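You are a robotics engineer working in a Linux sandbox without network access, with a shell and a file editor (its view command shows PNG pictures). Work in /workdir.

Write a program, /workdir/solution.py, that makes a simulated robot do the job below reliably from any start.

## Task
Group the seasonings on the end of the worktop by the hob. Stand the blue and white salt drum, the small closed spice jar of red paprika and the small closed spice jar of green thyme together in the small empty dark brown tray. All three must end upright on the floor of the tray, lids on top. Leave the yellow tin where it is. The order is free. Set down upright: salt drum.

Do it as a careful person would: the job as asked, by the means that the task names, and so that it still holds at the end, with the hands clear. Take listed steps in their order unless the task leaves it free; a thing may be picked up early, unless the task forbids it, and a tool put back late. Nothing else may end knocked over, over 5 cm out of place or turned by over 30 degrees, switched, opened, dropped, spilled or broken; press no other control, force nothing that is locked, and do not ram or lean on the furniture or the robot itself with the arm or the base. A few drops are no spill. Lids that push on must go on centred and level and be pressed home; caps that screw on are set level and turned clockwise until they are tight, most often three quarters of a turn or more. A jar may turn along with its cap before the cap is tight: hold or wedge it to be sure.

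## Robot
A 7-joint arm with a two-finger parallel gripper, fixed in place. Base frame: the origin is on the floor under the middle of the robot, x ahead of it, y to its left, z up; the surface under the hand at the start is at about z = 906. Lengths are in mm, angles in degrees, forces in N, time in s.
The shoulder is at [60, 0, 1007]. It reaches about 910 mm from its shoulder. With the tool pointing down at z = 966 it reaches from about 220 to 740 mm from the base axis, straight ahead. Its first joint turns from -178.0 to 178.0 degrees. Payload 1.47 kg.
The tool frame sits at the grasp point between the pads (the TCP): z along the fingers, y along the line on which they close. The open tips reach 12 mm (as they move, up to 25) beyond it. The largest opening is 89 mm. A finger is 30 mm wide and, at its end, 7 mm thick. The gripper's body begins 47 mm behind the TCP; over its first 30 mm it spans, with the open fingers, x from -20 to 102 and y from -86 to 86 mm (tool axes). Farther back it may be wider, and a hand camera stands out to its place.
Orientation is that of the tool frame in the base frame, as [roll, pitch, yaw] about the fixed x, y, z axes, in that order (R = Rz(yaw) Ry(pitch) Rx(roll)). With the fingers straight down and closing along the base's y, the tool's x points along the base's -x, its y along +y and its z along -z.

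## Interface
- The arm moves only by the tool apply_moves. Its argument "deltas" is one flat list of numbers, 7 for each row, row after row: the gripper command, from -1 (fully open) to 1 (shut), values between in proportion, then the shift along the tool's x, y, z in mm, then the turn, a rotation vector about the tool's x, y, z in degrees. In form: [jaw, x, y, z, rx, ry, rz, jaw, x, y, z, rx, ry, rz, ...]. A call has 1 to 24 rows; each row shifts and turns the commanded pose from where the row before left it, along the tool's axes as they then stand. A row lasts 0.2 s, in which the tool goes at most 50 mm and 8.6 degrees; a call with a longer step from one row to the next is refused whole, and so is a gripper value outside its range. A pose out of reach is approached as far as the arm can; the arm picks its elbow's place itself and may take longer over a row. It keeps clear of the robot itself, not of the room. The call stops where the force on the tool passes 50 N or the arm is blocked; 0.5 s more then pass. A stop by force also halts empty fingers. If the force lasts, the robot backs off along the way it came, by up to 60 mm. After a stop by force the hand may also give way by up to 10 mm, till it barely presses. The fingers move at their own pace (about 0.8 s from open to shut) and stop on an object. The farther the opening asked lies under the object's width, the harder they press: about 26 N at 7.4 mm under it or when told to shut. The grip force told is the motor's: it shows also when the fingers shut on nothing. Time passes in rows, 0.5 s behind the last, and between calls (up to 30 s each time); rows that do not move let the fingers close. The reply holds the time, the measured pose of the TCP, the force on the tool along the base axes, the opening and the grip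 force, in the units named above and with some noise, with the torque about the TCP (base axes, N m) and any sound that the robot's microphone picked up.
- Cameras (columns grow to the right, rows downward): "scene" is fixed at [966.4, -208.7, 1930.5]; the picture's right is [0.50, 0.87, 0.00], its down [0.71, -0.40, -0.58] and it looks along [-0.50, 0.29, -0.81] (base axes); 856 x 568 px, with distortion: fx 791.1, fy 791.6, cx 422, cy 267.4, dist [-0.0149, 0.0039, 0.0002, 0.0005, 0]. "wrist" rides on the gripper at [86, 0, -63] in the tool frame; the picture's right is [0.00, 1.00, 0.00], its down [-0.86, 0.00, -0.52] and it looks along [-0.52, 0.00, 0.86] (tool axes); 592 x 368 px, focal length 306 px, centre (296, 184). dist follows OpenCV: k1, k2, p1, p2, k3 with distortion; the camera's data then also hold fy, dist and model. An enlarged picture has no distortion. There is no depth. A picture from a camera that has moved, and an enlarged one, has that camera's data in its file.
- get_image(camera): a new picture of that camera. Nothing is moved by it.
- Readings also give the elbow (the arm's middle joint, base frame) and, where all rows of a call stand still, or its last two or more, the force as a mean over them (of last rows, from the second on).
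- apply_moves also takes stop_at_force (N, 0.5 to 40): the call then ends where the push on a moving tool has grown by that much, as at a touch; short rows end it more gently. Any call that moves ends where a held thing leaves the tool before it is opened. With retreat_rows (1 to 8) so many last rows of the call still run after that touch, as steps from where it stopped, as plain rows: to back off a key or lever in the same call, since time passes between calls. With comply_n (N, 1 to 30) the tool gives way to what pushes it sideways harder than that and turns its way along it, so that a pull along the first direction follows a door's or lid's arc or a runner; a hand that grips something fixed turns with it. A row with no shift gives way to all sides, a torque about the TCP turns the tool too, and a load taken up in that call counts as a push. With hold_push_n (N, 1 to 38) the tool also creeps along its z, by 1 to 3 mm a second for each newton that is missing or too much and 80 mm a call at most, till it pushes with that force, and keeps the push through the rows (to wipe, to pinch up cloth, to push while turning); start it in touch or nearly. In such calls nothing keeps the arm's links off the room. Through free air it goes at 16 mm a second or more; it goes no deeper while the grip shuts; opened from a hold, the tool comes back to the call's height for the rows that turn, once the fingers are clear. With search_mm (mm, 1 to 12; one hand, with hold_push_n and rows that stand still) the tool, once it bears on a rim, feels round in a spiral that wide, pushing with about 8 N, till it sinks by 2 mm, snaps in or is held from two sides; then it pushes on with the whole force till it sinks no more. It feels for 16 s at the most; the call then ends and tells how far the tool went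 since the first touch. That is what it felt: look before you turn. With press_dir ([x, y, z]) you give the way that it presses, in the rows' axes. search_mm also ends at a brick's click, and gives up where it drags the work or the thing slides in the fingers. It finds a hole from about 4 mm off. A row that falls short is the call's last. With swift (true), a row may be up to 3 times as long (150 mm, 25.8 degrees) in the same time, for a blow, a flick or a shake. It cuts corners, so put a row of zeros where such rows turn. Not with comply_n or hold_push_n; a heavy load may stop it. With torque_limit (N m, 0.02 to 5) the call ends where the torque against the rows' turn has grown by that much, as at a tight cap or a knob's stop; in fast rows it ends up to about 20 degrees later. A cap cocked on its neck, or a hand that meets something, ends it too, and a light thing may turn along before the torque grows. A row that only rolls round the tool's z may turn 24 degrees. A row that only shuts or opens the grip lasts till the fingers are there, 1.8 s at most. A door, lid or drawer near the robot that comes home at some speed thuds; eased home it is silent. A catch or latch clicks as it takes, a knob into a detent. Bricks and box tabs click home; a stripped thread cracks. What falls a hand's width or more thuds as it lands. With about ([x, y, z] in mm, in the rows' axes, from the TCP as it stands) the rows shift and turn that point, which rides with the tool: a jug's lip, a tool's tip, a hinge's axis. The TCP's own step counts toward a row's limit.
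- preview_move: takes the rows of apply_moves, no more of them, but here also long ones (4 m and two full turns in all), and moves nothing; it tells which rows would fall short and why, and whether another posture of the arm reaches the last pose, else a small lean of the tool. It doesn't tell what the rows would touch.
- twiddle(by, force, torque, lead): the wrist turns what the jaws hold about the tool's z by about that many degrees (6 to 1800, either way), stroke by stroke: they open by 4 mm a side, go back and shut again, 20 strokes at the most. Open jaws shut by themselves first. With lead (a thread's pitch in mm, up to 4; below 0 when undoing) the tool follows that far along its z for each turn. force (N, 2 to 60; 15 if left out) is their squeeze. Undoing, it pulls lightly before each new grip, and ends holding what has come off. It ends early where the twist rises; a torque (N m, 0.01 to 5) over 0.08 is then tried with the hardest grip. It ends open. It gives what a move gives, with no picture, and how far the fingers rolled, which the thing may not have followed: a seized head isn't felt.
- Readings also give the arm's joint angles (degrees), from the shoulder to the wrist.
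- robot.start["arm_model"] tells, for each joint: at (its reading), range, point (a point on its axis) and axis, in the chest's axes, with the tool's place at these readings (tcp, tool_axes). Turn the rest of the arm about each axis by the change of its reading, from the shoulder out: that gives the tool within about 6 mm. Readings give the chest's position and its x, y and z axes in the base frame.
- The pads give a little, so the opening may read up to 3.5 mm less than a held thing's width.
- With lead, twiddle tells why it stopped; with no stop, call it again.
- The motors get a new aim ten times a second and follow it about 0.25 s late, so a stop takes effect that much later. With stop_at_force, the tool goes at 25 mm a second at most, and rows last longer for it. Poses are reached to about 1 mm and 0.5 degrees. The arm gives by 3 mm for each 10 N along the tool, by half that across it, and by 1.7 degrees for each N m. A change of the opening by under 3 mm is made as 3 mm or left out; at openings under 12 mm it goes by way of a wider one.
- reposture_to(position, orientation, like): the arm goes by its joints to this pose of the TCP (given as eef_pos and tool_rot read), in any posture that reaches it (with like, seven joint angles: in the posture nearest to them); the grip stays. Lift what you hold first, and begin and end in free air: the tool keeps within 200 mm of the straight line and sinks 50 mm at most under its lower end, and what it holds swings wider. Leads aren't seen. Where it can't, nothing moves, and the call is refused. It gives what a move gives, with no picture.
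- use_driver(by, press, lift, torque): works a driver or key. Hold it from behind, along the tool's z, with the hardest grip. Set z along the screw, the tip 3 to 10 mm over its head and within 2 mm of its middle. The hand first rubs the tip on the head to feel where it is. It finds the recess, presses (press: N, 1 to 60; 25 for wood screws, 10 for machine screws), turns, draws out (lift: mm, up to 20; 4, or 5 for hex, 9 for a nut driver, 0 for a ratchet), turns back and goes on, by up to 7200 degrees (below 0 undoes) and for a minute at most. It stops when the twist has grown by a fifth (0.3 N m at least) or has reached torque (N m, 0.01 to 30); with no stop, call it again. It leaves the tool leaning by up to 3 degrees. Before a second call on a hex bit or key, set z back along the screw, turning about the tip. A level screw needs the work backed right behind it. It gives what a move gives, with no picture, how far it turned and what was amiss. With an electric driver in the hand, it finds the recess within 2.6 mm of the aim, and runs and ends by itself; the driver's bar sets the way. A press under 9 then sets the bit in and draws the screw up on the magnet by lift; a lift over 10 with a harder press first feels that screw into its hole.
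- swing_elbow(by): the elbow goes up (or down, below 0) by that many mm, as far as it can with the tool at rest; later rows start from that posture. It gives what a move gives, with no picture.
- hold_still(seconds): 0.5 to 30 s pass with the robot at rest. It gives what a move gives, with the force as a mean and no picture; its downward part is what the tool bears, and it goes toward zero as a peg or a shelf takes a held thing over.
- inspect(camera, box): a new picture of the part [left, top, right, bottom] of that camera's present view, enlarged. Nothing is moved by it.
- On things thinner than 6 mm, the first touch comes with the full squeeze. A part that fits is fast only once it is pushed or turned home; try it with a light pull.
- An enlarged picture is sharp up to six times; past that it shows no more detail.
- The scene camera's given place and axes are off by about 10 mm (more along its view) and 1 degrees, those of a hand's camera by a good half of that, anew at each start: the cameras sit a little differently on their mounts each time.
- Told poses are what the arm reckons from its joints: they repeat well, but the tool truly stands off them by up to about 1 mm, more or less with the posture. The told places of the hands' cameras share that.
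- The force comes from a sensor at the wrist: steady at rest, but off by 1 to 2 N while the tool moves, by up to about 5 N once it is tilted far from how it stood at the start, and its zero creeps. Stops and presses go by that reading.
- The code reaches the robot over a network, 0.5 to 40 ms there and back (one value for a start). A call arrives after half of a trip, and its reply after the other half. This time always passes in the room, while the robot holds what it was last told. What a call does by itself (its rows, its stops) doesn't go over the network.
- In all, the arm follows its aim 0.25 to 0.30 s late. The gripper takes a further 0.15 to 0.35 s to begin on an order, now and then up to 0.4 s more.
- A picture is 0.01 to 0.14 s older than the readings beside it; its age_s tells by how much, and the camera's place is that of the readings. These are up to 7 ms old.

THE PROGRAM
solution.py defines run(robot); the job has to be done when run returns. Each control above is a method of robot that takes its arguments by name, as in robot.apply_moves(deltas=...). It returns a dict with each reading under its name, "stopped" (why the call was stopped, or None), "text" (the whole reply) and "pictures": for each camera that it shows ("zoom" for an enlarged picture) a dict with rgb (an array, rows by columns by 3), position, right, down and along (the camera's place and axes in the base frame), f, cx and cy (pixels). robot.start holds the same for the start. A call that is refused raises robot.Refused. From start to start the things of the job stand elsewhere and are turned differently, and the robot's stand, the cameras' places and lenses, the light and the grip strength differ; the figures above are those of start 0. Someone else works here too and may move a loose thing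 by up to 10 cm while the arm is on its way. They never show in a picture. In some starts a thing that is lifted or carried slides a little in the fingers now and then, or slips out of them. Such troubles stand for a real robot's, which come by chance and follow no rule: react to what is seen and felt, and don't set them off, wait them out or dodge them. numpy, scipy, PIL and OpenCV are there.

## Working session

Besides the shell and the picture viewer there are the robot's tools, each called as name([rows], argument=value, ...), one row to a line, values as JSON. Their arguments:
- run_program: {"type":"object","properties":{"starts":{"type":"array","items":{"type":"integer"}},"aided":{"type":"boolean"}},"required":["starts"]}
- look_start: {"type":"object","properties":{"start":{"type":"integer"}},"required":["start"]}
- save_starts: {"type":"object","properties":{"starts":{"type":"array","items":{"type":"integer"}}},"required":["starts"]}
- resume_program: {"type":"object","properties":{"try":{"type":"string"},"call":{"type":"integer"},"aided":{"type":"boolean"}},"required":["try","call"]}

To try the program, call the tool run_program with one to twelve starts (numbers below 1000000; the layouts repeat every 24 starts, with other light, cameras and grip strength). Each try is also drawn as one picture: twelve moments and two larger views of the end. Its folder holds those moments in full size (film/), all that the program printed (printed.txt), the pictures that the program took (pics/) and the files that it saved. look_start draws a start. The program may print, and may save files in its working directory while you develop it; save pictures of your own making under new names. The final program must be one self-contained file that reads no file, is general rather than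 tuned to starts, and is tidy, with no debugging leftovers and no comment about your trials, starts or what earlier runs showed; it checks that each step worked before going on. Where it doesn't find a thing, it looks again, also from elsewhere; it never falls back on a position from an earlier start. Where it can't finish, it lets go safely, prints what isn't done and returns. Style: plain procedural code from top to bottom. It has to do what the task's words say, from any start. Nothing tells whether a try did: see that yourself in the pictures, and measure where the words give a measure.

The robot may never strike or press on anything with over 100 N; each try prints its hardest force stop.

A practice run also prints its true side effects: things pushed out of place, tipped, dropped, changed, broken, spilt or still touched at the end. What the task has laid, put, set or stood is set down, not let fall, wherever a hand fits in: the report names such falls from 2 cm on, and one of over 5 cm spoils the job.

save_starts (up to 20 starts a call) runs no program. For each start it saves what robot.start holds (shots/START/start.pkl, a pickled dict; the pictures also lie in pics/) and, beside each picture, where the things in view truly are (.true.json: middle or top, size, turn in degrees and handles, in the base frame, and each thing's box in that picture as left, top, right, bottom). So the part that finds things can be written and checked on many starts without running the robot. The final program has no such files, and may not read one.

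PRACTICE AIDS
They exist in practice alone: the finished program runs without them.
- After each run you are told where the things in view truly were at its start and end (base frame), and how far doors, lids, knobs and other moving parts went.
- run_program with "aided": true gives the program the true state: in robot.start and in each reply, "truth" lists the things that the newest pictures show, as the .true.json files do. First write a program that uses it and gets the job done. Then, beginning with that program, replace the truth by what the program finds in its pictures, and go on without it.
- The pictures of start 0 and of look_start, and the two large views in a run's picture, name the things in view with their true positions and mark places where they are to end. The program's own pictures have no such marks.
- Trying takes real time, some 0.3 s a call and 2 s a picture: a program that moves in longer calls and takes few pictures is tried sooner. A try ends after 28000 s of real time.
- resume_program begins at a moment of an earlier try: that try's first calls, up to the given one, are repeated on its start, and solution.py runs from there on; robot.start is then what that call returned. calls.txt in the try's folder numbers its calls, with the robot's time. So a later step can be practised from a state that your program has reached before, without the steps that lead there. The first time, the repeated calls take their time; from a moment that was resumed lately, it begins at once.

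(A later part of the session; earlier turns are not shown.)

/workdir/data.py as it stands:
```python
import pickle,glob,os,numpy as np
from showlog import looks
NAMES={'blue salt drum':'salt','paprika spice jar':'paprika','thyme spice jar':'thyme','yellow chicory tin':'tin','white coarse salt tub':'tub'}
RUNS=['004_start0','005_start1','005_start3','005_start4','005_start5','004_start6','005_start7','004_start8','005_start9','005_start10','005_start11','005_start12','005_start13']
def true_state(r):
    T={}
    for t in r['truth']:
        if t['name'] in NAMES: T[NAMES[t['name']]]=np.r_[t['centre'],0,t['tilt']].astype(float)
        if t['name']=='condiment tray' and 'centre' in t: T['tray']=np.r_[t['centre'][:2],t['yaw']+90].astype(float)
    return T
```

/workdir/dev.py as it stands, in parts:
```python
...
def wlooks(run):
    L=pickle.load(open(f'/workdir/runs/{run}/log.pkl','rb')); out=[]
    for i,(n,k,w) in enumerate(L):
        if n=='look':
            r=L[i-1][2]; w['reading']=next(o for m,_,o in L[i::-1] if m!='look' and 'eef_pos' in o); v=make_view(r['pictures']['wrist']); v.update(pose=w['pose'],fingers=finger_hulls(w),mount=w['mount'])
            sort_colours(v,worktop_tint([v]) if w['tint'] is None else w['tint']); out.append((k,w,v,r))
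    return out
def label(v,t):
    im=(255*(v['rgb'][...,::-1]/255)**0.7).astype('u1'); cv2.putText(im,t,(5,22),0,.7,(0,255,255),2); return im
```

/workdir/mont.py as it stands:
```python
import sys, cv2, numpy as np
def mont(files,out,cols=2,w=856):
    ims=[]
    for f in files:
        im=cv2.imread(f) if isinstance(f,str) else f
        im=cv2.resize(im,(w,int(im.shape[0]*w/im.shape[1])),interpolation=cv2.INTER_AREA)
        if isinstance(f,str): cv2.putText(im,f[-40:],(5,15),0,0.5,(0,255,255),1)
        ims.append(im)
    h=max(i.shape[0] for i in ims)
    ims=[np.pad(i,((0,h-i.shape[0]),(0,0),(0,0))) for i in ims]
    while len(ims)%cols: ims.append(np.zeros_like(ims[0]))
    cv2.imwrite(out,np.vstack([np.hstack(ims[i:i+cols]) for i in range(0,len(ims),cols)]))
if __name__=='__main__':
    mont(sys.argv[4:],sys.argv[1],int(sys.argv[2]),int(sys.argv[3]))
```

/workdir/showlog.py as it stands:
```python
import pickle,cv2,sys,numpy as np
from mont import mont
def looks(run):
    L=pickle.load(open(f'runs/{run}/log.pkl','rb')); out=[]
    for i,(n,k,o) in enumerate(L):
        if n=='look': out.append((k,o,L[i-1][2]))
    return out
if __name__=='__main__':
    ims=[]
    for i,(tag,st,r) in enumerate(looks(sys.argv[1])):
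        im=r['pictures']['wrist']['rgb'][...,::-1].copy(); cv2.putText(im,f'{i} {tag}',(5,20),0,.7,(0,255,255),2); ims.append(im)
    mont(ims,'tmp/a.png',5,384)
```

```bash
cd /workdir && cat parts/c_move.py parts/e_task.py
```

```text
# ---------------------------------------------------------------- moving

def take_reading(world, reply):
    """Note the measured state of the arm."""
    axes = Rotation.from_euler('xyz', reply['tool_rot'], degrees=True).as_matrix()
    heading = np.degrees(np.arctan2(axes[0, 1], -axes[1, 1]))
    heading = world['pose'][3] + wrap(heading - world['pose'][3])
    pitch = np.degrees(np.arctan2(axes[2, 0], -axes[2, 2]))
    world.update(pose=np.r_[reply['eef_pos'], heading, pitch], axes=axes, reading=reply)


def run_rows(robot, world, poses, **guard):
    """Send the tool through the poses, one in each row; returns why it stopped, or None."""
    place, axes = world['pose'][:3], world['axes']
    rows = []
    for pose in poses:
        turn = Rotation.from_matrix(axes.T @ tool_axes(pose)).as_rotvec(degrees=True)
        rows += [world['jaw'], *(axes.T @ (pose[:3] - place)), *turn]
        place, axes = pose[:3], tool_axes(pose)
    reply = robot.apply_moves(deltas=[float(value) for value in rows], **guard)
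    world['pose'] = np.array(poses[-1])
    take_reading(world, reply)
    return reply['stopped']


def move(robot, world, goal, step=28.0, **guard):
    """Move in a straight line with a soft start and end, and check the arrival."""
    start = world['pose']
    count = max(np.linalg.norm(goal[:3] - start[:3]) / step, np.linalg.norm(goal[3:] - start[3:]) / 5)
    stops = np.linspace(start, goal, int(count / 21) + 2)
    rows = int(count / (len(stops) - 1)) + 2
    share = np.linspace(0, 1, rows + 1)[1:, None]
    for a, b in zip(stops, stops[1:]):
        stopped = run_rows(robot, world, [*(a + (b - a) * share ** 2 * (3 - 2 * share)), b], **guard)
        if stopped:
            raise Trouble('a move was stopped by a touch')
        miss = world['pose'] - b
        if np.linalg.norm(miss[:3]) > 10 or np.abs(miss[3:]).max() > 4:
            raise Trouble('a move fell short')


def settle(robot, world, goal):
    """Take out what is left of the error in the tool's place."""
    if np.linalg.norm(world['pose'][:3] - goal[:3]) > 0.9:
        move(robot, world, goal, 10.0)


def set_jaws(robot, world, opening):
    world['jaw'] = float(np.clip(1 - 2 * opening / FULL_OPENING, -1, 1))
    take_reading(world, robot.apply_moves(deltas=[world['jaw'], 0, 0, 0, 0, 0, 0]))


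def raise_elbow(robot, world):
    """Bring the elbow back on top, where the plans expect it."""
    sunk = arm_posture(world['pose'])[0][2] - world['reading']['elbow'][2]
    if sunk > 10:
        take_reading(world, robot.swing_elbow(by=float(sunk)))


def route_to(world, goal):
    route = find_route(world, world['pose'], goal, world['reading']['width'], world['held'], world['grip'])
    if route is None:
        raise Trouble('there is no clear way for the hand')
    return route


def travel(robot, world, goal, **guard):
    """Take the hand to a pose along a clear route."""
    for pose in route_to(world, goal):
        if np.abs(pose - world['pose']).max() > 1.5:
            move(robot, world, pose, 14.0 if world['held'] or guard else 30.0, **guard)
            raise_elbow(robot, world)


def rise_from_start(robot, world):
    """Lift the hand over everything on the worktop, draw it in and bring the wrist away from its limit."""
    pose = world['pose'].copy()
    pose[2] = max(pose[2], TOP + 285)
    move(robot, world, pose)
    spin = wrap(pose[3] - bearing(pose) + world['reading']['joint angles'][6]) - world['reading']['joint angles'][6]
    world['pose'][3] = bearing(pose) + spin
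    out = pose[:2] - SHOULDER[:2]
    pose[:3] = np.r_[SHOULDER[:2] + unit(out) * np.clip(np.linalg.norm(out), 300, 380), TOP + 325]
    pose[3] = bearing(pose) + np.clip(spin, -140, 140)
    move(robot, world, pose)
    raise_elbow(robot, world)


# ---------------------------------------------------------------- looking round

def look(robot, world):
    """A new view from the wrist camera."""
    view = make_view(robot.get_image(camera='wrist')['pictures']['wrist'])
    view.update(pose=world['pose'].copy(), fingers=finger_hulls(world), mount=world['mount'])
    sort_colours(view, worktop_tint([view]) if world['tint'] is None else world['tint'])
    return view


def find_room(robot, world):
    """Find the worktop's frame, turning the raised hand to look round while it is in doubt."""
    scene = make_view(robot.get_image(camera='scene')['pictures']['scene'])
    sort_colours(scene, worktop_tint([scene]))
    views = [scene, look(robot, world)]
    rise_from_start(robot, world)
    frame, lead = find_worktop(views)
    side = 1 if world['pose'][3] > bearing(world['pose']) else -1
    for spin in (140, 70, 0, -70, -140):
        if lead > 6:
            break
        move(robot, world, np.r_[world['pose'][:3], bearing(world['pose']) + side * spin, 0])
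        views.append(look(robot, world))
        frame, lead = find_worktop(views)
    if lead < 2:
        raise Trouble('the worktop is not in sight')
    world['worktop'] = frame


def next_view(world, views):
    """A roomy pose from which the wrist camera sees most of what the views have not seen from that side."""
    spots = placed(world['worktop'], grid(np.arange(20, 620, 40), np.arange(20, 360, 40), (10, 110)))
    poses = grid(np.arange(60, 420, 60), (40, 120, 200, 280), (TOP + 250, TOP + 320), np.arange(-150, 151, 30), (0, 20, 40))
    poses[:, :2] = from_frame(world['worktop'], poses)
    poses[:, 3] += bearing(poses)
    poses = poses[clearance(world, poses, FULL_OPENING) > 55]

    def sight(poses):
        """Which spots are in the picture and clear of the fingers, and the directions in which they lie."""
        axes = tool_axes(poses)
        rays = unit(spots - (poses[:, :3] + axes @ CAMERA_PLACE)[:, None])
        x, y, depth = np.moveaxis(rays @ axes @ CAMERA_AXES, -1, 0)
        framed = (np.abs(x) < 0.88 * depth) & (np.abs(y) < 0.52 * depth)
        return framed & ((y < 0.18 * depth) | (np.abs(x) < 0.35 * depth)), rays

    shown, rays = sight(poses)
    news, turn = np.ones(shown.shape), np.ones(len(poses))
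    for view in views:
        shown_before, rays_before = sight(view['pose'][None])
        news = np.minimum(news, np.where(shown_before, 0.7 * ramp(np.linalg.norm(rays - rays_before, axis=-1), 0, 0.6), 1))
        turn = np.minimum(turn, ramp(np.abs(wrap(poses[:, 3] - view['pose'][3])), -60, 70))
    gain = (shown * news).mean(1) * turn - 0.0004 * np.abs(poses[:, 3] - world['pose'][3])
    return poses[gain.argmax()]


def survey(robot, world):
    """Find the tray and the things from several sides, with more views while one is missing or seems to lie."""
    if world['worktop'] is None:
        find_room(robot, world)
    travel(robot, world, overhead(world, world['pose']))
    set_jaws(robot, world, FULL_OPENING)
    views = []
    for count in (4, 6, 9):
        while len(views) < count:
            travel(robot, world, next_view(world, views))
            views.append(look(robot, world))
        if not world['calibrated']:
            calibrate(world, views[-6:])
        missing = locate_all(world, views[-6:])
        if not missing and (count > 4 or all(map(is_upright, world['things'].values()))):
            break
    if world['tray'] is None:
        raise Trouble('the tray is not in sight')
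    world.update(calibrated=True, placed=well_placed(world))


# ---------------------------------------------------------------- taking and setting down

def reach_for(robot, world, plan):
    """Bring the open fingers round a thing, looking on the way; False if the plan no longer holds."""
    name = plan['name']
    hover = backed_off(plan['grasp'], APPROACH)
    travel(robot, world, overhead(world, world['pose']))
    set_jaws(robot, world, jaw_opening(name, 11))
    travel(robot, world, overhead(world, hover))
    if review(world, look(robot, world), [name]):
        return False
    travel(robot, world, hover, stop_at_force=8)
    if review(world, look(robot, world), [name]):
        return False
    grasp = holding_pose(world['things'][name][:3], *plan['grasp'][3:], plan['grip'])
    settle(robot, world, backed_off(grasp, APPROACH))
    move(robot, world, grasp, 12.0, stop_at_force=6)
    settle(robot, world, grasp)
    if review(world, look(robot, world), []):
        move(robot, world, hover, 12.0)
        return False
    return True


def holds(world):
    """Whether the opening is that of the thing that should be in the fingers."""
    return world['held'] is not None and -7 < world['reading']['width'] - 2 * SIZES[world['held']][0] < 4


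def take_hold(robot, world, plan):
    name = plan['name']
    middle = world['axes'].T @ (world['things'][name][:3] - world['pose'][:3])
    world.update(held=name, grip=np.r_[middle[0], 0, middle[2], plan['grip'][3]])
    set_jaws(robot, world, 2 * SIZES[name][0] - 15)
    if not holds(world):
        raise Trouble(f'the fingers did not close on the {name}')


def foot_height(world):
    """How high the held thing's lowest point is over the worktop or the tray's floor."""
    pose = held_pose(world['pose'], world['grip'])
    return pose[2] - half_height(world['held'], pose) - floor_level(world, pose)


def follow_load(world, view):
    """Note where the held thing is, and return how far it has slid since the last look."""
    slide = measure_slide(world, view)
    if world['reading']['width'] < 2 * CAP_RADIUS + 3.5:      # the fingers have come to a jar's narrower cap
        slide = max(slide, SIZES[world['held']][1] / 2 - np.linalg.norm(world['grip'][:3]) - 3)
    slide = min(slide, foot_height(world))
    if slide > 3:
        world['grip'][:3] -= slide * world['axes'].T @ lid_direction(held_pose(world['pose'], world['grip']))
    world['things'][world['held']] = held_pose(world['pose'], world['grip'])
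    return slide if slide > 3 else 0


def count_stages(world, goal):
    """Into how many stages a carrying move is cut: short ones where a slipped load would meet the tray."""
    here, there = held_pose(np.array([world['pose'], goal]), world['grip'])
    free_way = rim_distance(to_frame(world['tray'], here)) - SIZES[world['held']][0]
    return int(max(np.linalg.norm((there - here)[:2]) / np.clip(free_way + 20, 25, 130),
                   pose_distance(world['pose'], goal) / 130)) + 1


def carry(robot, world, plan):
    """Take the held thing to above its place, low and in short stages; returns the pose that sets it down."""
    name, place, route, slid = plan['name'], plan['place'], None, 0
    focus = ['tray', *world['placed']] if plan['aim'] == 'tray' else []

    def spots():
        return tray_spots(world, name) if focus else np.r_[held_pose(plan['place'], plan['grip'])[:3], 0][None]

    move(robot, world, raised(name, world['pose'], world['grip']), 10.0)
    for _ in range(45):
        view = look(robot, world)
        slide = follow_load(world, view)
        slid += slide
        if slid > 15 or not holds(world):
            raise Trouble(f'the {name} has slipped in the fingers')
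        if review(world, view, focus if route == [] else []) or slide or route is None:
            place = best_set_down(world, spots(), place)
            route = route_to(world, raised(name, place, world['grip']))
        elif not route:
            return best_set_down(world, spots(), place)
        stages = count_stages(world, route[0])
        move(robot, world, world['pose'] + (route[0] - world['pose']) / stages, 14.0)
        raise_elbow(robot, world)
        route = route if stages > 1 else route[1:]
    raise Trouble(f'the {name} did not arrive over its place')


def lower(robot, world, place):
    """Lower the held thing till two touches in a row agree; returns how far above the given pose that was."""
    above = np.r_[place[:2], world['pose'][2], place[3:]]
    if pose_distance(world['pose'], above) > 1:
        move(robot, world, above, 10.0)
    height, touch = world['pose'][2] - place[2], np.inf
    for _ in range(12):
        levels = np.r_[np.arange(height - 3, 9, -3), min(9, height - 1) - np.arange(0, 20, 1.5)]
        stopped = run_rows(robot, world, [shifted(place, level * UP) for level in levels[:24]], stop_at_force=3)
        height = world['pose'][2] - place[2]
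        if stopped and abs(touch - height) < 2.5 or not holds(world):
            return height
        touch = height if stopped else np.inf
        if height < -SLIDES[-1]:
            break
    raise Trouble(f"the {world['held']} did not touch down")


def release(robot, world):
    """Open the fingers and draw them off along their length."""
    name = world['held']
    pose = held_pose(world['pose'], world['grip'])
    pose[2] = floor_level(world, pose) + half_height(name, pose)
    world['things'][name] = pose * [1, 1, 1, 0, 0] if is_upright(pose) else pose
    world.update(held=None, grip=None)
    set_jaws(robot, world, max(jaw_opening(name, 7), world['reading']['width'] + 8))
    move(robot, world, backed_off(world['pose'], APPROACH), 12.0, stop_at_force=10)


def transfer(robot, world, plan):
    """Take one thing to its place and check that it stands there."""
    name = plan['name']
    if not reach_for(robot, world, plan):
        return
    take_hold(robot, world, plan)
    world['put aside'] += [name] * (plan['aim'] == 'aside')
    world['placed'] = [other for other in world['placed'] if other != name]
    height = lower(robot, world, carry(robot, world, plan))
    if height > 12:
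        raise Trouble(f'the {name} touched down too early')
    release(robot, world)
    review(world, look(robot, world), [name])
    if plan['aim'] == 'tray' and not stands_in_tray(world, name):
        raise Trouble(f'the {name} does not stand in the tray')


def over_firm_ground(world):
    """Whether the held thing would stand on the bare worktop or the tray's floor if it were lowered."""
    name = world['held']
    pose, radius = world['things'][name], SIZES[name][0]
    u, v = to_frame(world['worktop'], pose)
    foot = np.r_[pose[:2], TOP + 22]
    return (min(u, v, 365 - v) > 12 and not -radius - 3 < rim_distance(to_frame(world['tray'], pose)) < radius - 3
            and all(thing_distance(other, at, foot) > radius - 3 for other, at in world['things'].items() if other != name))


def put_back(robot, world):
    """Set the held thing down where it is, or else on the nearest firm ground."""
    name = world['held']
    follow_load(world, look(robot, world))
    if foot_height(world) < 12 or over_firm_ground(world):
        place = shifted(world['pose'], -foot_height(world) * UP)
    else:
        place = best_set_down(world, worktop_spots(world, name), world['pose'])
        travel(robot, world, raised(name, world['pose'], world['grip']))
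        travel(robot, world, raised(name, place, world['grip']))
    lower(robot, world, place)


def let_go(robot, world):
    """After trouble: set down what is still held, and take the open hand up out of the way."""
    def attempt(step, *arguments, **guard):
        try:
            step(robot, world, *arguments, **guard)
        except (Trouble, robot.Refused) as trouble:
            print(f'While letting go: {trouble}.')

    take_reading(world, robot.hold_still(seconds=1.0))
    if holds(world):
        attempt(put_back)
    if world['held']:
        attempt(release)
    elif world['pose'][2] < TOP + 140:
        attempt(move, backed_off(world['pose'], APPROACH), 12.0, stop_at_force=10)
    if world['worktop'] is not None:
        attempt(move, overhead(world, world['pose']), 12.0, stop_at_force=10)


# ---------------------------------------------------------------- the job

def fill_tray(robot, world):
    """Make the transfers that are left; returns whether there was any to try."""
    for count in range(12):
        world['placed'] = well_placed(world)
        plan = choose_transfer(world)
        if plan is None:
            return count > 0
        try:
            transfer(robot, world, plan)
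        except (Trouble, robot.Refused):
            world['failed'].append(plan['grasp'])
            raise
    return True


def run(robot):
    world = {'pose': np.zeros(5), 'jaw': -1.0, 'held': None, 'grip': None,
             'worktop': None, 'tray': None, 'things': {}, 'placed': [],
             'mount': np.zeros(6), 'tint': None, 'calibrated': False,
             'failed': [], 'doubts': [], 'put aside': []}
    take_reading(world, robot.start)
    idle = 0
    for _ in range(12):
        try:
            survey(robot, world)
            if len(world['placed']) == len(WANTED):
                print('The salt drum, the paprika jar and the thyme jar stand in the tray.')
                return
            idle = 0 if fill_tray(robot, world) else idle + 1
        except (Trouble, robot.Refused) as trouble:
            print(f'Letting go and looking again: {trouble}.')
            let_go(robot, world)
        if idle == 2:
            break
    left = [name for name in WANTED if not stands_in_tray(world, name)]
    print(f"Not done: not seen standing in the tray: {', '.join(left)}." if left else 'Not done: the last check.')
```

```bash
cd /workdir && cat > t41.py <<'EOF'
from dev import *
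run=sys.argv[1]; idx=list(map(int,sys.argv[2:]))
L=wlooks(run)
print(len(L),[ (i,l[0]) for i,l in enumerate(L)][:16])
ims=[]
for i in idx:
    k,w,v,r=L[i]
    print(i,k,w['tint'],v['rgb'].mean((0,1)))
    ims.append(label(v,f'{i} {k}'))
    c=v['colours']
    ims.append((255*np.dstack([c['grey'],c['green'],c['red']])).astype('u1'))
mont(ims,'tmp/a.png',4,480)
EOF
python t41.py 013_start133 1 2 3 4 5 6 7 8
```

```text
45 [(0, 'find_room'), (1, 'survey'), (2, 'survey'), (3, 'survey'), (4, 'survey'), (5, 'survey'), (6, 'survey'), (7, 'survey'), (8, 'survey'), (9, 'survey'), (10, 'reach_for'), (11, 'survey'), (12, 'survey'), (13, 'survey'), (14, 'survey'), (15, 'reach_for')]
1 survey None [140.65346 106.86404  74.2133 ]
2 survey None [126.50638   97.12641   68.073555]
3 survey None [138.00183 106.69729  76.54884]
4 survey None [130.3191    97.86323   67.837074]
5 survey [0.2588458  0.30490398 4.949547  ] [126.15274   97.127495  68.175865]
6 survey [0.2588458  0.30490398 4.949547  ] [136.14734  104.895935  73.48718 ]
7 survey [0.26255798 0.3090235  4.931237  ] [131.30405   97.607376  67.05141 ]
8 survey [0.26255798 0.3090235  4.931237  ] [136.05684 104.73999  74.72695]
```

View /workdir/tmp/a.png

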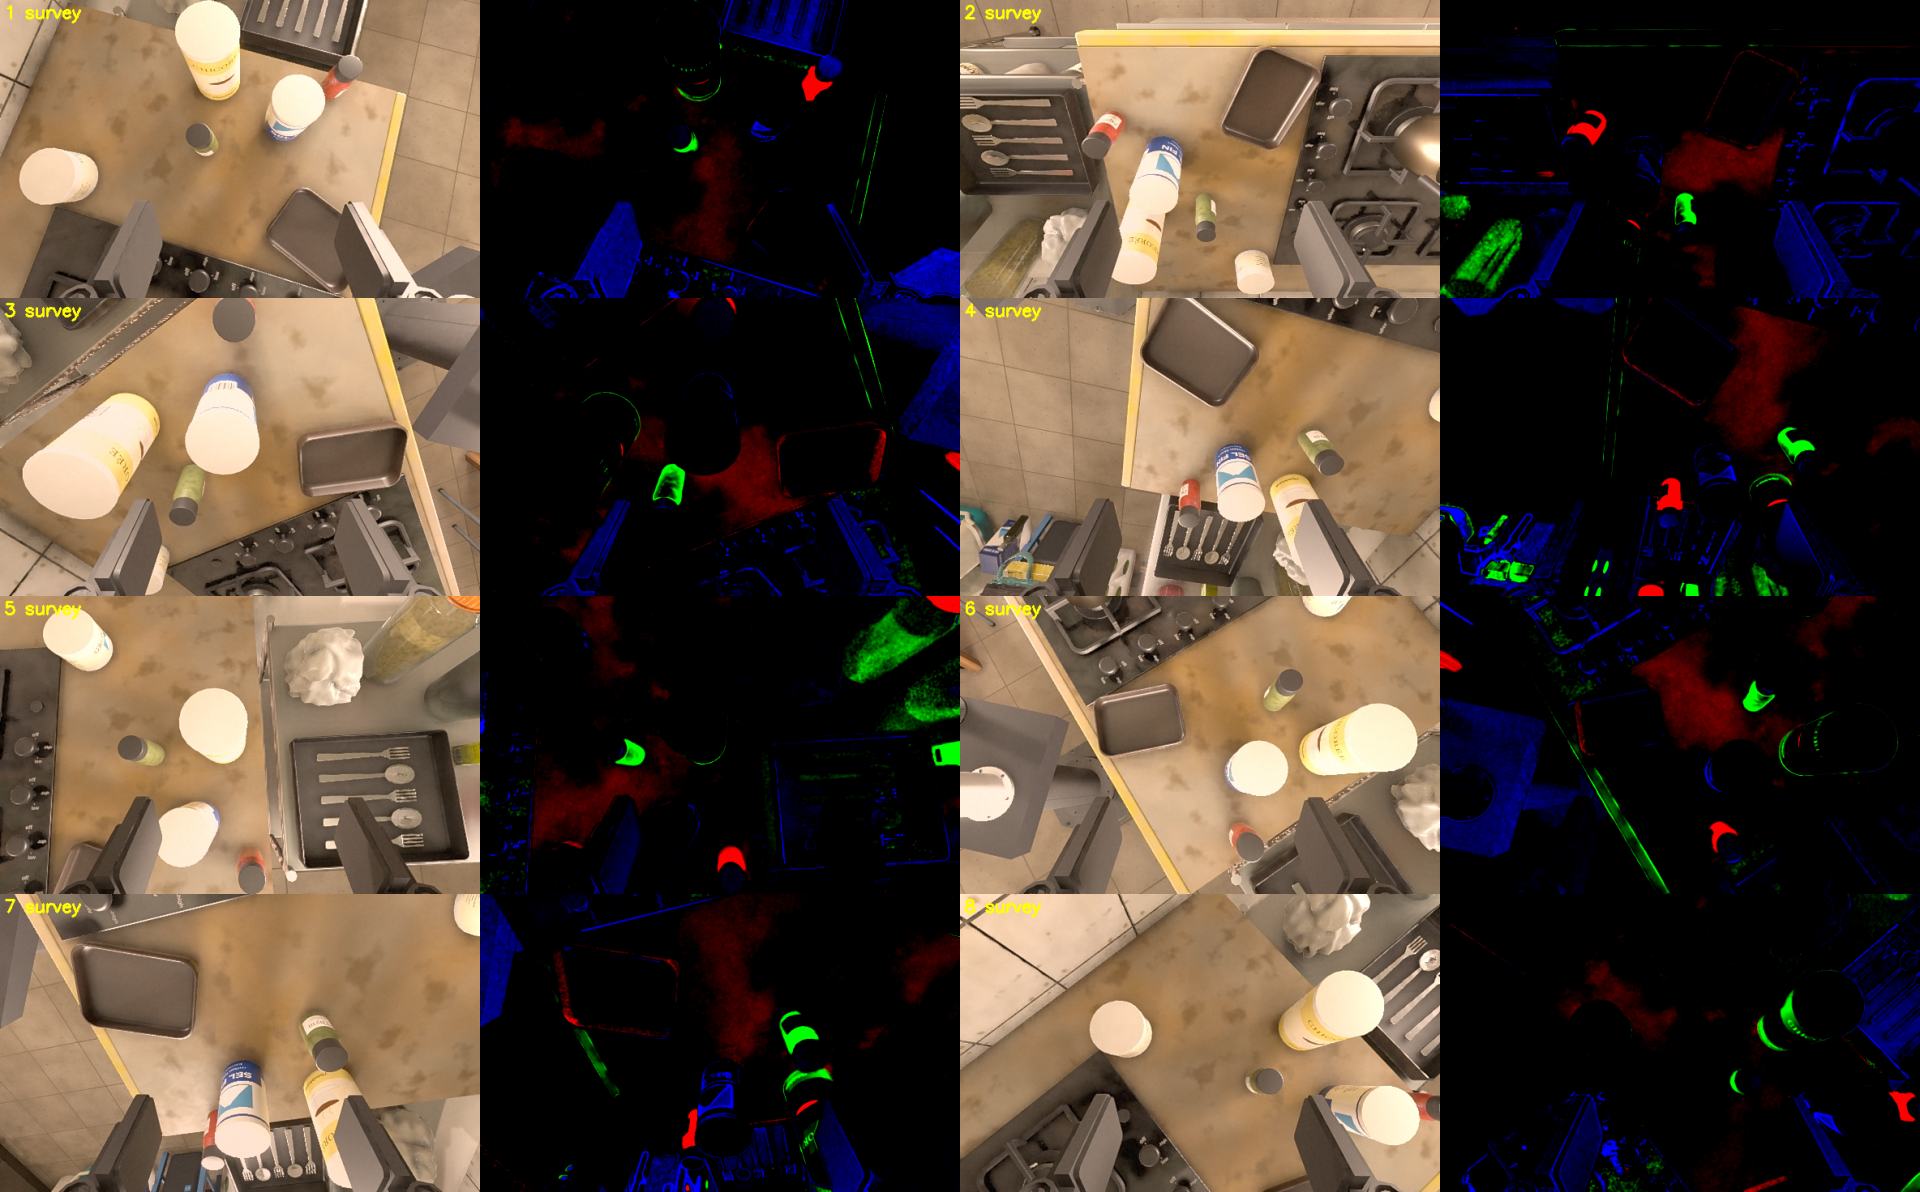

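```bash
cd /workdir && cat data.py | head -60; ls runs | wc -l; du -sh runs; ls -la runs/*/log.pkl | awk '{print $5, $9}' | column -c 200; cat parts/z_dev.py
```

```text
import pickle,glob,os,numpy as np
from showlog import looks
NAMES={'blue salt drum':'salt','paprika spice jar':'paprika','thyme spice jar':'thyme','yellow chicory tin':'tin','white coarse salt tub':'tub'}
RUNS=['004_start0','005_start1','005_start3','005_start4','005_start5','004_start6','005_start7','004_start8','005_start9','005_start10','005_start11','005_start12','005_start13']
def true_state(r):
    T={}
    for t in r['truth']:
        if t['name'] in NAMES: T[NAMES[t['name']]]=np.r_[t['centre'],0,t['tilt']].astype(float)
        if t['name']=='condiment tray' and 'centre' in t: T['tray']=np.r_[t['centre'][:2],t['yaw']+90].astype(float)
    return T
72
2.2G	runs


# ================= development wrapper
import pickle, time, copy, sys, contextlib, traceback
LOG=[]; STATE={}
NAMES={'blue salt drum':'salt','paprika spice jar':'paprika','thyme spice jar':'thyme','yellow chicory tin':'tin','white coarse salt tub':'tub'}
np.set_printoptions(suppress=True,linewidth=200)
class Rec:
    def __init__(s,r): s.r=r; s.start=r.start; s.Refused=r.Refused; LOG.append(('start',{},r.start))
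    def __getattr__(s,n):
        def f(**k):
            o=getattr(s.r,n)(**k); LOG.append((n,k,o))
            if 't' in o: STATE['t']=o['t']
            if o.get('truth'): STATE.setdefault('truth',{}).update(_truth(o['truth']))
            if o.get('stopped') and k.get('stop_at_force')!=3: print('   STOP',n,o['stopped'],o['t'],o['eef_pos'],o['ft_force'],o['width'])
            if o.get('sound') or 'thud' in o.get('text',''): print('   SOUND',o.get('sound'),o.get('t'))
            return o
        return f
def _truth(tr):
    T={}
    for t in tr:
        if t['name'] in NAMES: T[NAMES[t['name']]]=np.r_[t['centre'],0,t['tilt']]
        if t['name']=='condiment tray' and 'centre' in t: T['tray']=np.r_[t['centre'][:2],TOP,t['yaw']+90,0]
    return T
def _errs(world,names=None):
    T=STATE.get('truth',{}); P=known_poses(world)
    return ' '.join(n[:3]+str(np.r_[(P[n]-T[n])[:3 if n==world['held'] else 2],[(P[n][3]-T[n][3]+90)%180-90][:n=='tray'],[P[n][4],T[n][4]][:2*int(max(abs(P[n][4]),T[n][4])>3)]].round(1).tolist()).replace(' ','') for n in P if n in T and (names is None or n in names))
def _snap(world): return copy.deepcopy({k:v for k,v in world.items() if k!='reading'}|{'width':world['reading']['width']})
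def _wrap(name,after):
    f=globals()[name]
    def g(*a,**k):
        t0=time.process_time(); r=f(*a,**k); after(r,time.process_time()-t0,*a); return r
    globals()[name]=g
_look=look
def look(robot,world):
    v=_look(robot,world); LOG.append(('look',sys._getframe(1).f_code.co_name,_snap(world))); return v
_n=lambda: sum(l[0]=='look' for l in LOG)-1
_wrap('find_worktop',lambda r,dt,V: print('worktop',len(V),r[0].round(),round(float(r[1]),1)))
_wrap('locate_all',lambda r,dt,w,V: print('survey',STATE.get('t'),'look',_n(),'missing',r,_errs(w),'mount',w['mount'].round(1)))
_wrap('choose_transfer',lambda p,dt,w: p and print('PLAN',STATE.get('t'),p['name'],p['aim'],round(p['cost']),p['grip'].round(),p['grasp'].round(),p['place'].round(),round(dt,1)))
_wrap('review',lambda r,dt,w,v,f: (r or f) and print('  review',_n(),'MOVED' if r else '',_errs(w,None if r else list(f)+[w['held']]),round(dt,1)))
_wrap('follow_load',lambda r,dt,w,v: r and print('  SLIDE',_n(),r,w['reading']['width'],_errs(w,[w['held']])))
_wrap('lower',lambda r,dt,rb,w,p: print('  touch',round(float(r),1),w['reading']['ft_force'],w['reading']['width']))
_run=run
def run(robot):
    robot=Rec(robot)
    try:
        with open('out.txt','w') as f, contextlib.redirect_stdout(f):
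            try: _run(robot)
            except BaseException: traceback.print_exc(file=f)
            print('END',STATE.get('t'),len(LOG))
    finally: pickle.dump(LOG,open("log.pkl","wb"))bash: column: command not found
```

```bash
cd /workdir && for d in runs/*; do s=$(stat -c %s $d/log.pkl 2>/dev/null || echo 0); echo -n "$(basename $d):$((s/1000000)) "; done; echo; df -h /workdir /tmp | cat; free -g; ls /tmp/*.pkl; cat t35.py
```

```text
003_start2:14 004_start0:21 004_start6:14 004_start8:20 005_start1:18 005_start10:18 005_start11:18 005_start12:14 005_start13:22 005_start3:19 005_start4:18 005_start5:18 005_start7:18 005_start9:18 007_start0:24 007_start3:23 008_start49:23 008_start50:0 008_start52:25 008_start53:30 008_start54:4 008_start55:0 008_start60:24 008_start62:30 009_start54:33 009_start72:0 009_start74:0 009_start77:0 009_start80:0 009_start83:0 010_start102:0 010_start103:30 010_start104:0 010_start105:39 010_start106:36 010_start107:30 010_start108:30 010_start109:17 010_start110:32 010_start111:40 010_start112:38 010_start113:0 011_start120:30 011_start121:32 011_start122:31 011_start123:35 011_start124:38 011_start125:30 011_start126:0 011_start127:33 011_start128:38 011_start129:36 011_start134:31 011_start136:40 012_start144:30 012_start145:33 012_start149:34 012_start152:42 012_start154:60 012_start155:39 013_start130:30 013_start131:29 013_start132:43 013_start133:33 013_start135:30 013_start137:37 013_start146:31 013_start147:29 013_start148:41 013_start150:31 013_start151:30 013_start153:33 
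Filesystem      Size  Used Avail Use% Mounted on
/dev/vda        252G  4.0G   78G   5% /
/dev/vda        252G  4.0G   78G   5% /
               total        used        free      shared  buff/cache   available
Mem:               3           0           3           0           0           3
Swap:              0           0           0
/tmp/held.pkl
from dev import *
import glob,copy
for run in sorted(os.path.basename(p) for p in glob.glob('runs/'+sys.argv[1])):
    L=wlooks(run); T={}; n_reach=0; prev=None
    for i,(k,w,v,r) in enumerate(L):
        if r.get('truth'):
            t=true_state(r); T.update(t)
        if k not in('reach_for','transfer') or w['tray'] is None: continue
        # target: wanted thing closest to the tool's axis
        name=min((n for n in WANTED if n in w['things']),key=lambda n:np.linalg.norm((w['things'][n]-w['pose'])[:2]))
        if w['pose'][2]<w['things'][name][2]+62: continue
        w=copy.deepcopy(w); before={n:np.linalg.norm(p[:2]-T[n][:2]) for n,p in known_poses(w).items() if n in T}
        try: m=review(w,v,[name])
        except Trouble as e: m=str(e)
        after={n:np.linalg.norm(p[:2]-T[n][:2]) for n,p in known_poses(w).items() if n in T}
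        bad={n:(round(before[n],1),round(after[n],1)) for n in after if after[n]>(3.2 if n==name else 8) or abs(after[n]-before[n])>4}
        if m or bad: print(run,i,k,name,m,bad)
```

```bash
cd /workdir && mkdir -p tmp/surv && cat > t42.py <<'EOF'
from dev import *
import glob
for p in sorted(glob.glob('runs/0[01]*')):
    run=os.path.basename(p)
    if run<'007' or not os.path.exists(p+'/log.pkl') or os.path.exists(f'tmp/surv/{run}.pkl'): continue
    try: L=wlooks(run)
    except Exception as e: print(run,'ERR',repr(e)[:80]); continue
    groups=[]; prev=None; T={}
    for i,(k,w,v,r) in enumerate(L):
        if r.get('truth'): T.update(true_state(r))
        if k=='survey':
            if prev!='survey': groups.append([])
            v={a:b for a,b in v.items() if a!='colours'}; v['rgb']=v['rgb'].astype('u1')
            w={a:b for a,b in w.items() if a!='reading'}
            groups[-1].append((i,w,v,{n:t.copy() for n,t in T.items()}))
        prev=k
    last={a:b for a,b in L[-1][1].items() if a!='reading'}
    pickle.dump((groups,last),open(f'tmp/surv/{run}.pkl','wb'))
    print(run,[len(g) for g in groups],None if last['tint'] is None else last['tint'].round(2),last['mount'].round(1))
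EOF
python t42.py
```

```text
007_start0 [4, 4] [0.15 0.36 4.77] [-5.3 -3.4 13.5 -0.2 -0.5 -0.4]
007_start3 [4, 4] [0.14 0.32 4.67] [ 3.  -0.7 -3.   0.  -0.1 -0.5]
008_start49 [4, 4] [0.12 0.29 4.81] [-6.2  3.3  7.5 -0.1  0.1 -0.1]
008_start52 [4, 4] [0.14 0.35 4.8 ] [-3.4 -6.6 -4.2 -0.  -0.6  0.1]
008_start53 [4, 4, 4] [0.17 0.32 4.73] [-0.6  0.2  2.8  0.1  0.2  0.8]
008_start54 [] None [0. 0. 0. 0. 0. 0.]
008_start60 [4, 4] [0.16 0.35 4.68] [ 2.3  5.4  2.9 -0.6 -0.1  0.1]
008_start62 [4, 4, 4] [0.15 0.3  4.69] [-0.5  1.4 -9.3  0.3 -0.6 -0.9]
009_start54 [4] [0.15 0.29 4.6 ] [ 3.  -1.1  9.3  0.   0.1 -0.1]
010_start103 [4, 4] [0.13 0.35 4.48] [ 2.9  5.9 -8.  -0.1 -0.3  0.2]
010_start105 [4, 4, 4] [0.16 0.37 4.66] [-0.6  0.9 -1.7  0.1 -0.6  0.3]
010_start106 [4, 4, 4] [0.18 0.32 4.69] [ 2.3  1.5  8.8  0.4  0.3 -0.3]
010_start107 [4, 4] [0.12 0.28 4.75] [-1.8  1.   2.1  0.1 -0.2 -0.6]
010_start108 [4, 4] [0.14 0.31 4.76] [ -0.8  -6.2 -11.1   0.3  -0.2  -0.2]
010_start109 [4] [0.16 0.34 4.8 ] [-2.1 -2.8 -7.9 -0.6  0.4 -0.5]
010_start110 [4, 4] [0.19 0.36 4.73] [ 0.2  2.5  0.9 -0.4  0.2 -0.3]
010_start111 [4, 4, 4, 4] [0.15 0.34 4.71] [-7.8 -1.5  5.4 -0.3 -0.2 -0. ]
010_start112 [4, 4, 4] [0.1  0.41 4.72] [-2.2 -0.5  3.1  0.   0.3 -0.1]
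011_start120 [4, 4] [0.16 0.35 4.53] [-3.7 -1.6 14.9  0.2  0.3 -0.3]
011_start121 [4, 4] [0.16 0.32 4.57] [ 0.6  0.2  5.2  0.4 -0.1  0.3]
011_start122 [4, 4] [0.16 0.32 4.86] [ 2.9  3.  12.6  0.5 -0.2 -1. ]
011_start123 [4, 4, 4] [0.18 0.35 4.62] [ 2.7  4.   2.4 -0.2 -0.2  0.3]
011_start124 [4, 4, 4] [0.15 0.35 4.78] [-0.2 -2.3  4.7  0.9 -0.3 -0.7]
011_start125 [4, 4] [0.14 0.36 4.85] [-1.3  1.  -0.2  0.  -0.2 -0. ]
011_start127 [4, 4] [0.14 0.32 4.58] [ 0.6  1.5 -6.9  0.  -0.5 -0.5]
011_start128 [4, 4, 4] [0.18 0.26 4.92] [ 1.   0.2  1.8 -0.5 -0.8  0.1]
011_start129 [4, 4] [0.13 0.33 4.88] [ 6.3  2.9  1.   0.8  0.4 -0.1]
011_start134 [4, 4] [0.16 0.31 4.69] [-5.3 -7.2  8.9 -0.1 -0.3 -0.3]
011_start136 [4, 4, 4] [0.11 0.43 4.6 ] [-0.4 -6.4 10.5  0.3  0.2  0.3]
012_start144 [4, 4] [0.14 0.35 4.9 ] [-4.1 -4.9 -4.6  0.   0.3  0. ]
012_start145 [8, 4] [0.14 0.3  4.55] [ 4.3  1.1  0.9 -0.4 -0.1  0.3]
012_start149 [8, 4] [0.19 0.35 4.51] [  0.8  -0.2 -16.   -0.2  -0.2   0.1]
012_start152 [10, 4] [0.15 0.4  4.6 ] [ -2.3  -2.3 -10.6   0.4   0.1  -0.1]
012_start154 [10, 6, 6, 4, 4] [0.14 0.35 4.84] [-1.5  2.2 -1.7 -0.5  0.3  0.1]
012_start155 [10, 4, 4] [0.14 0.33 4.52] [ 2.2  5.7  1.4 -0.   0.7 -0.3]
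013_start130 [4, 4] [0.13 0.32 4.7 ] [ 4.6 -5.1  6.6  0.4  0.2  0.1]
013_start131 [4, 4] [0.17 0.34 4.86] [ 4.4  0.6 -0.3  0.3  0.2 -0.9]
013_start132 [4, 4, 4, 4] [0.15 0.35 4.91] [-1.7 -3.1  2.1  0.2 -0.2  0.1]
013_start133 [9, 4, 4, 4] [0.27 0.32 4.84] [ -2.5  -1.2 -14.1  -0.1  -0.5  -0.3]
013_start135 [4, 4] [0.19 0.34 4.72] [ 3.8 -2.1  4.4  0.4  0.   0.1]
013_start137 [4, 4, 4] [0.14 0.32 4.61] [ 0.7  3.1  1.4 -0.3 -0.2  0.5]
013_start146 [4, 4] [0.15 0.35 4.79] [ 1.9 -0.7  9.1 -0.4  0.1 -0.4]
013_start147 [4, 4] [0.16 0.33 4.78] [ 1.4 -2.2  4.8 -0.9 -0.1 -0.1]
013_start148 [6, 4, 4] [0.18 0.31 4.73] [-4.5 -1.8  2.7 -0.2 -0.  -0.5]
013_start150 [4, 4] [0.1  0.29 4.56] [-5.   4.3 -6.3 -0.6  0.1 -0.6]
013_start151 [4, 4] [0.14 0.29 4.93] [-2.4 -0.9  2.9  0.2  0.9 -0. ]
013_start153 [4, 4] [0.14 0.33 4.84] [-7.4  5.5  4.8 -0.1 -0.8  0.1]
```

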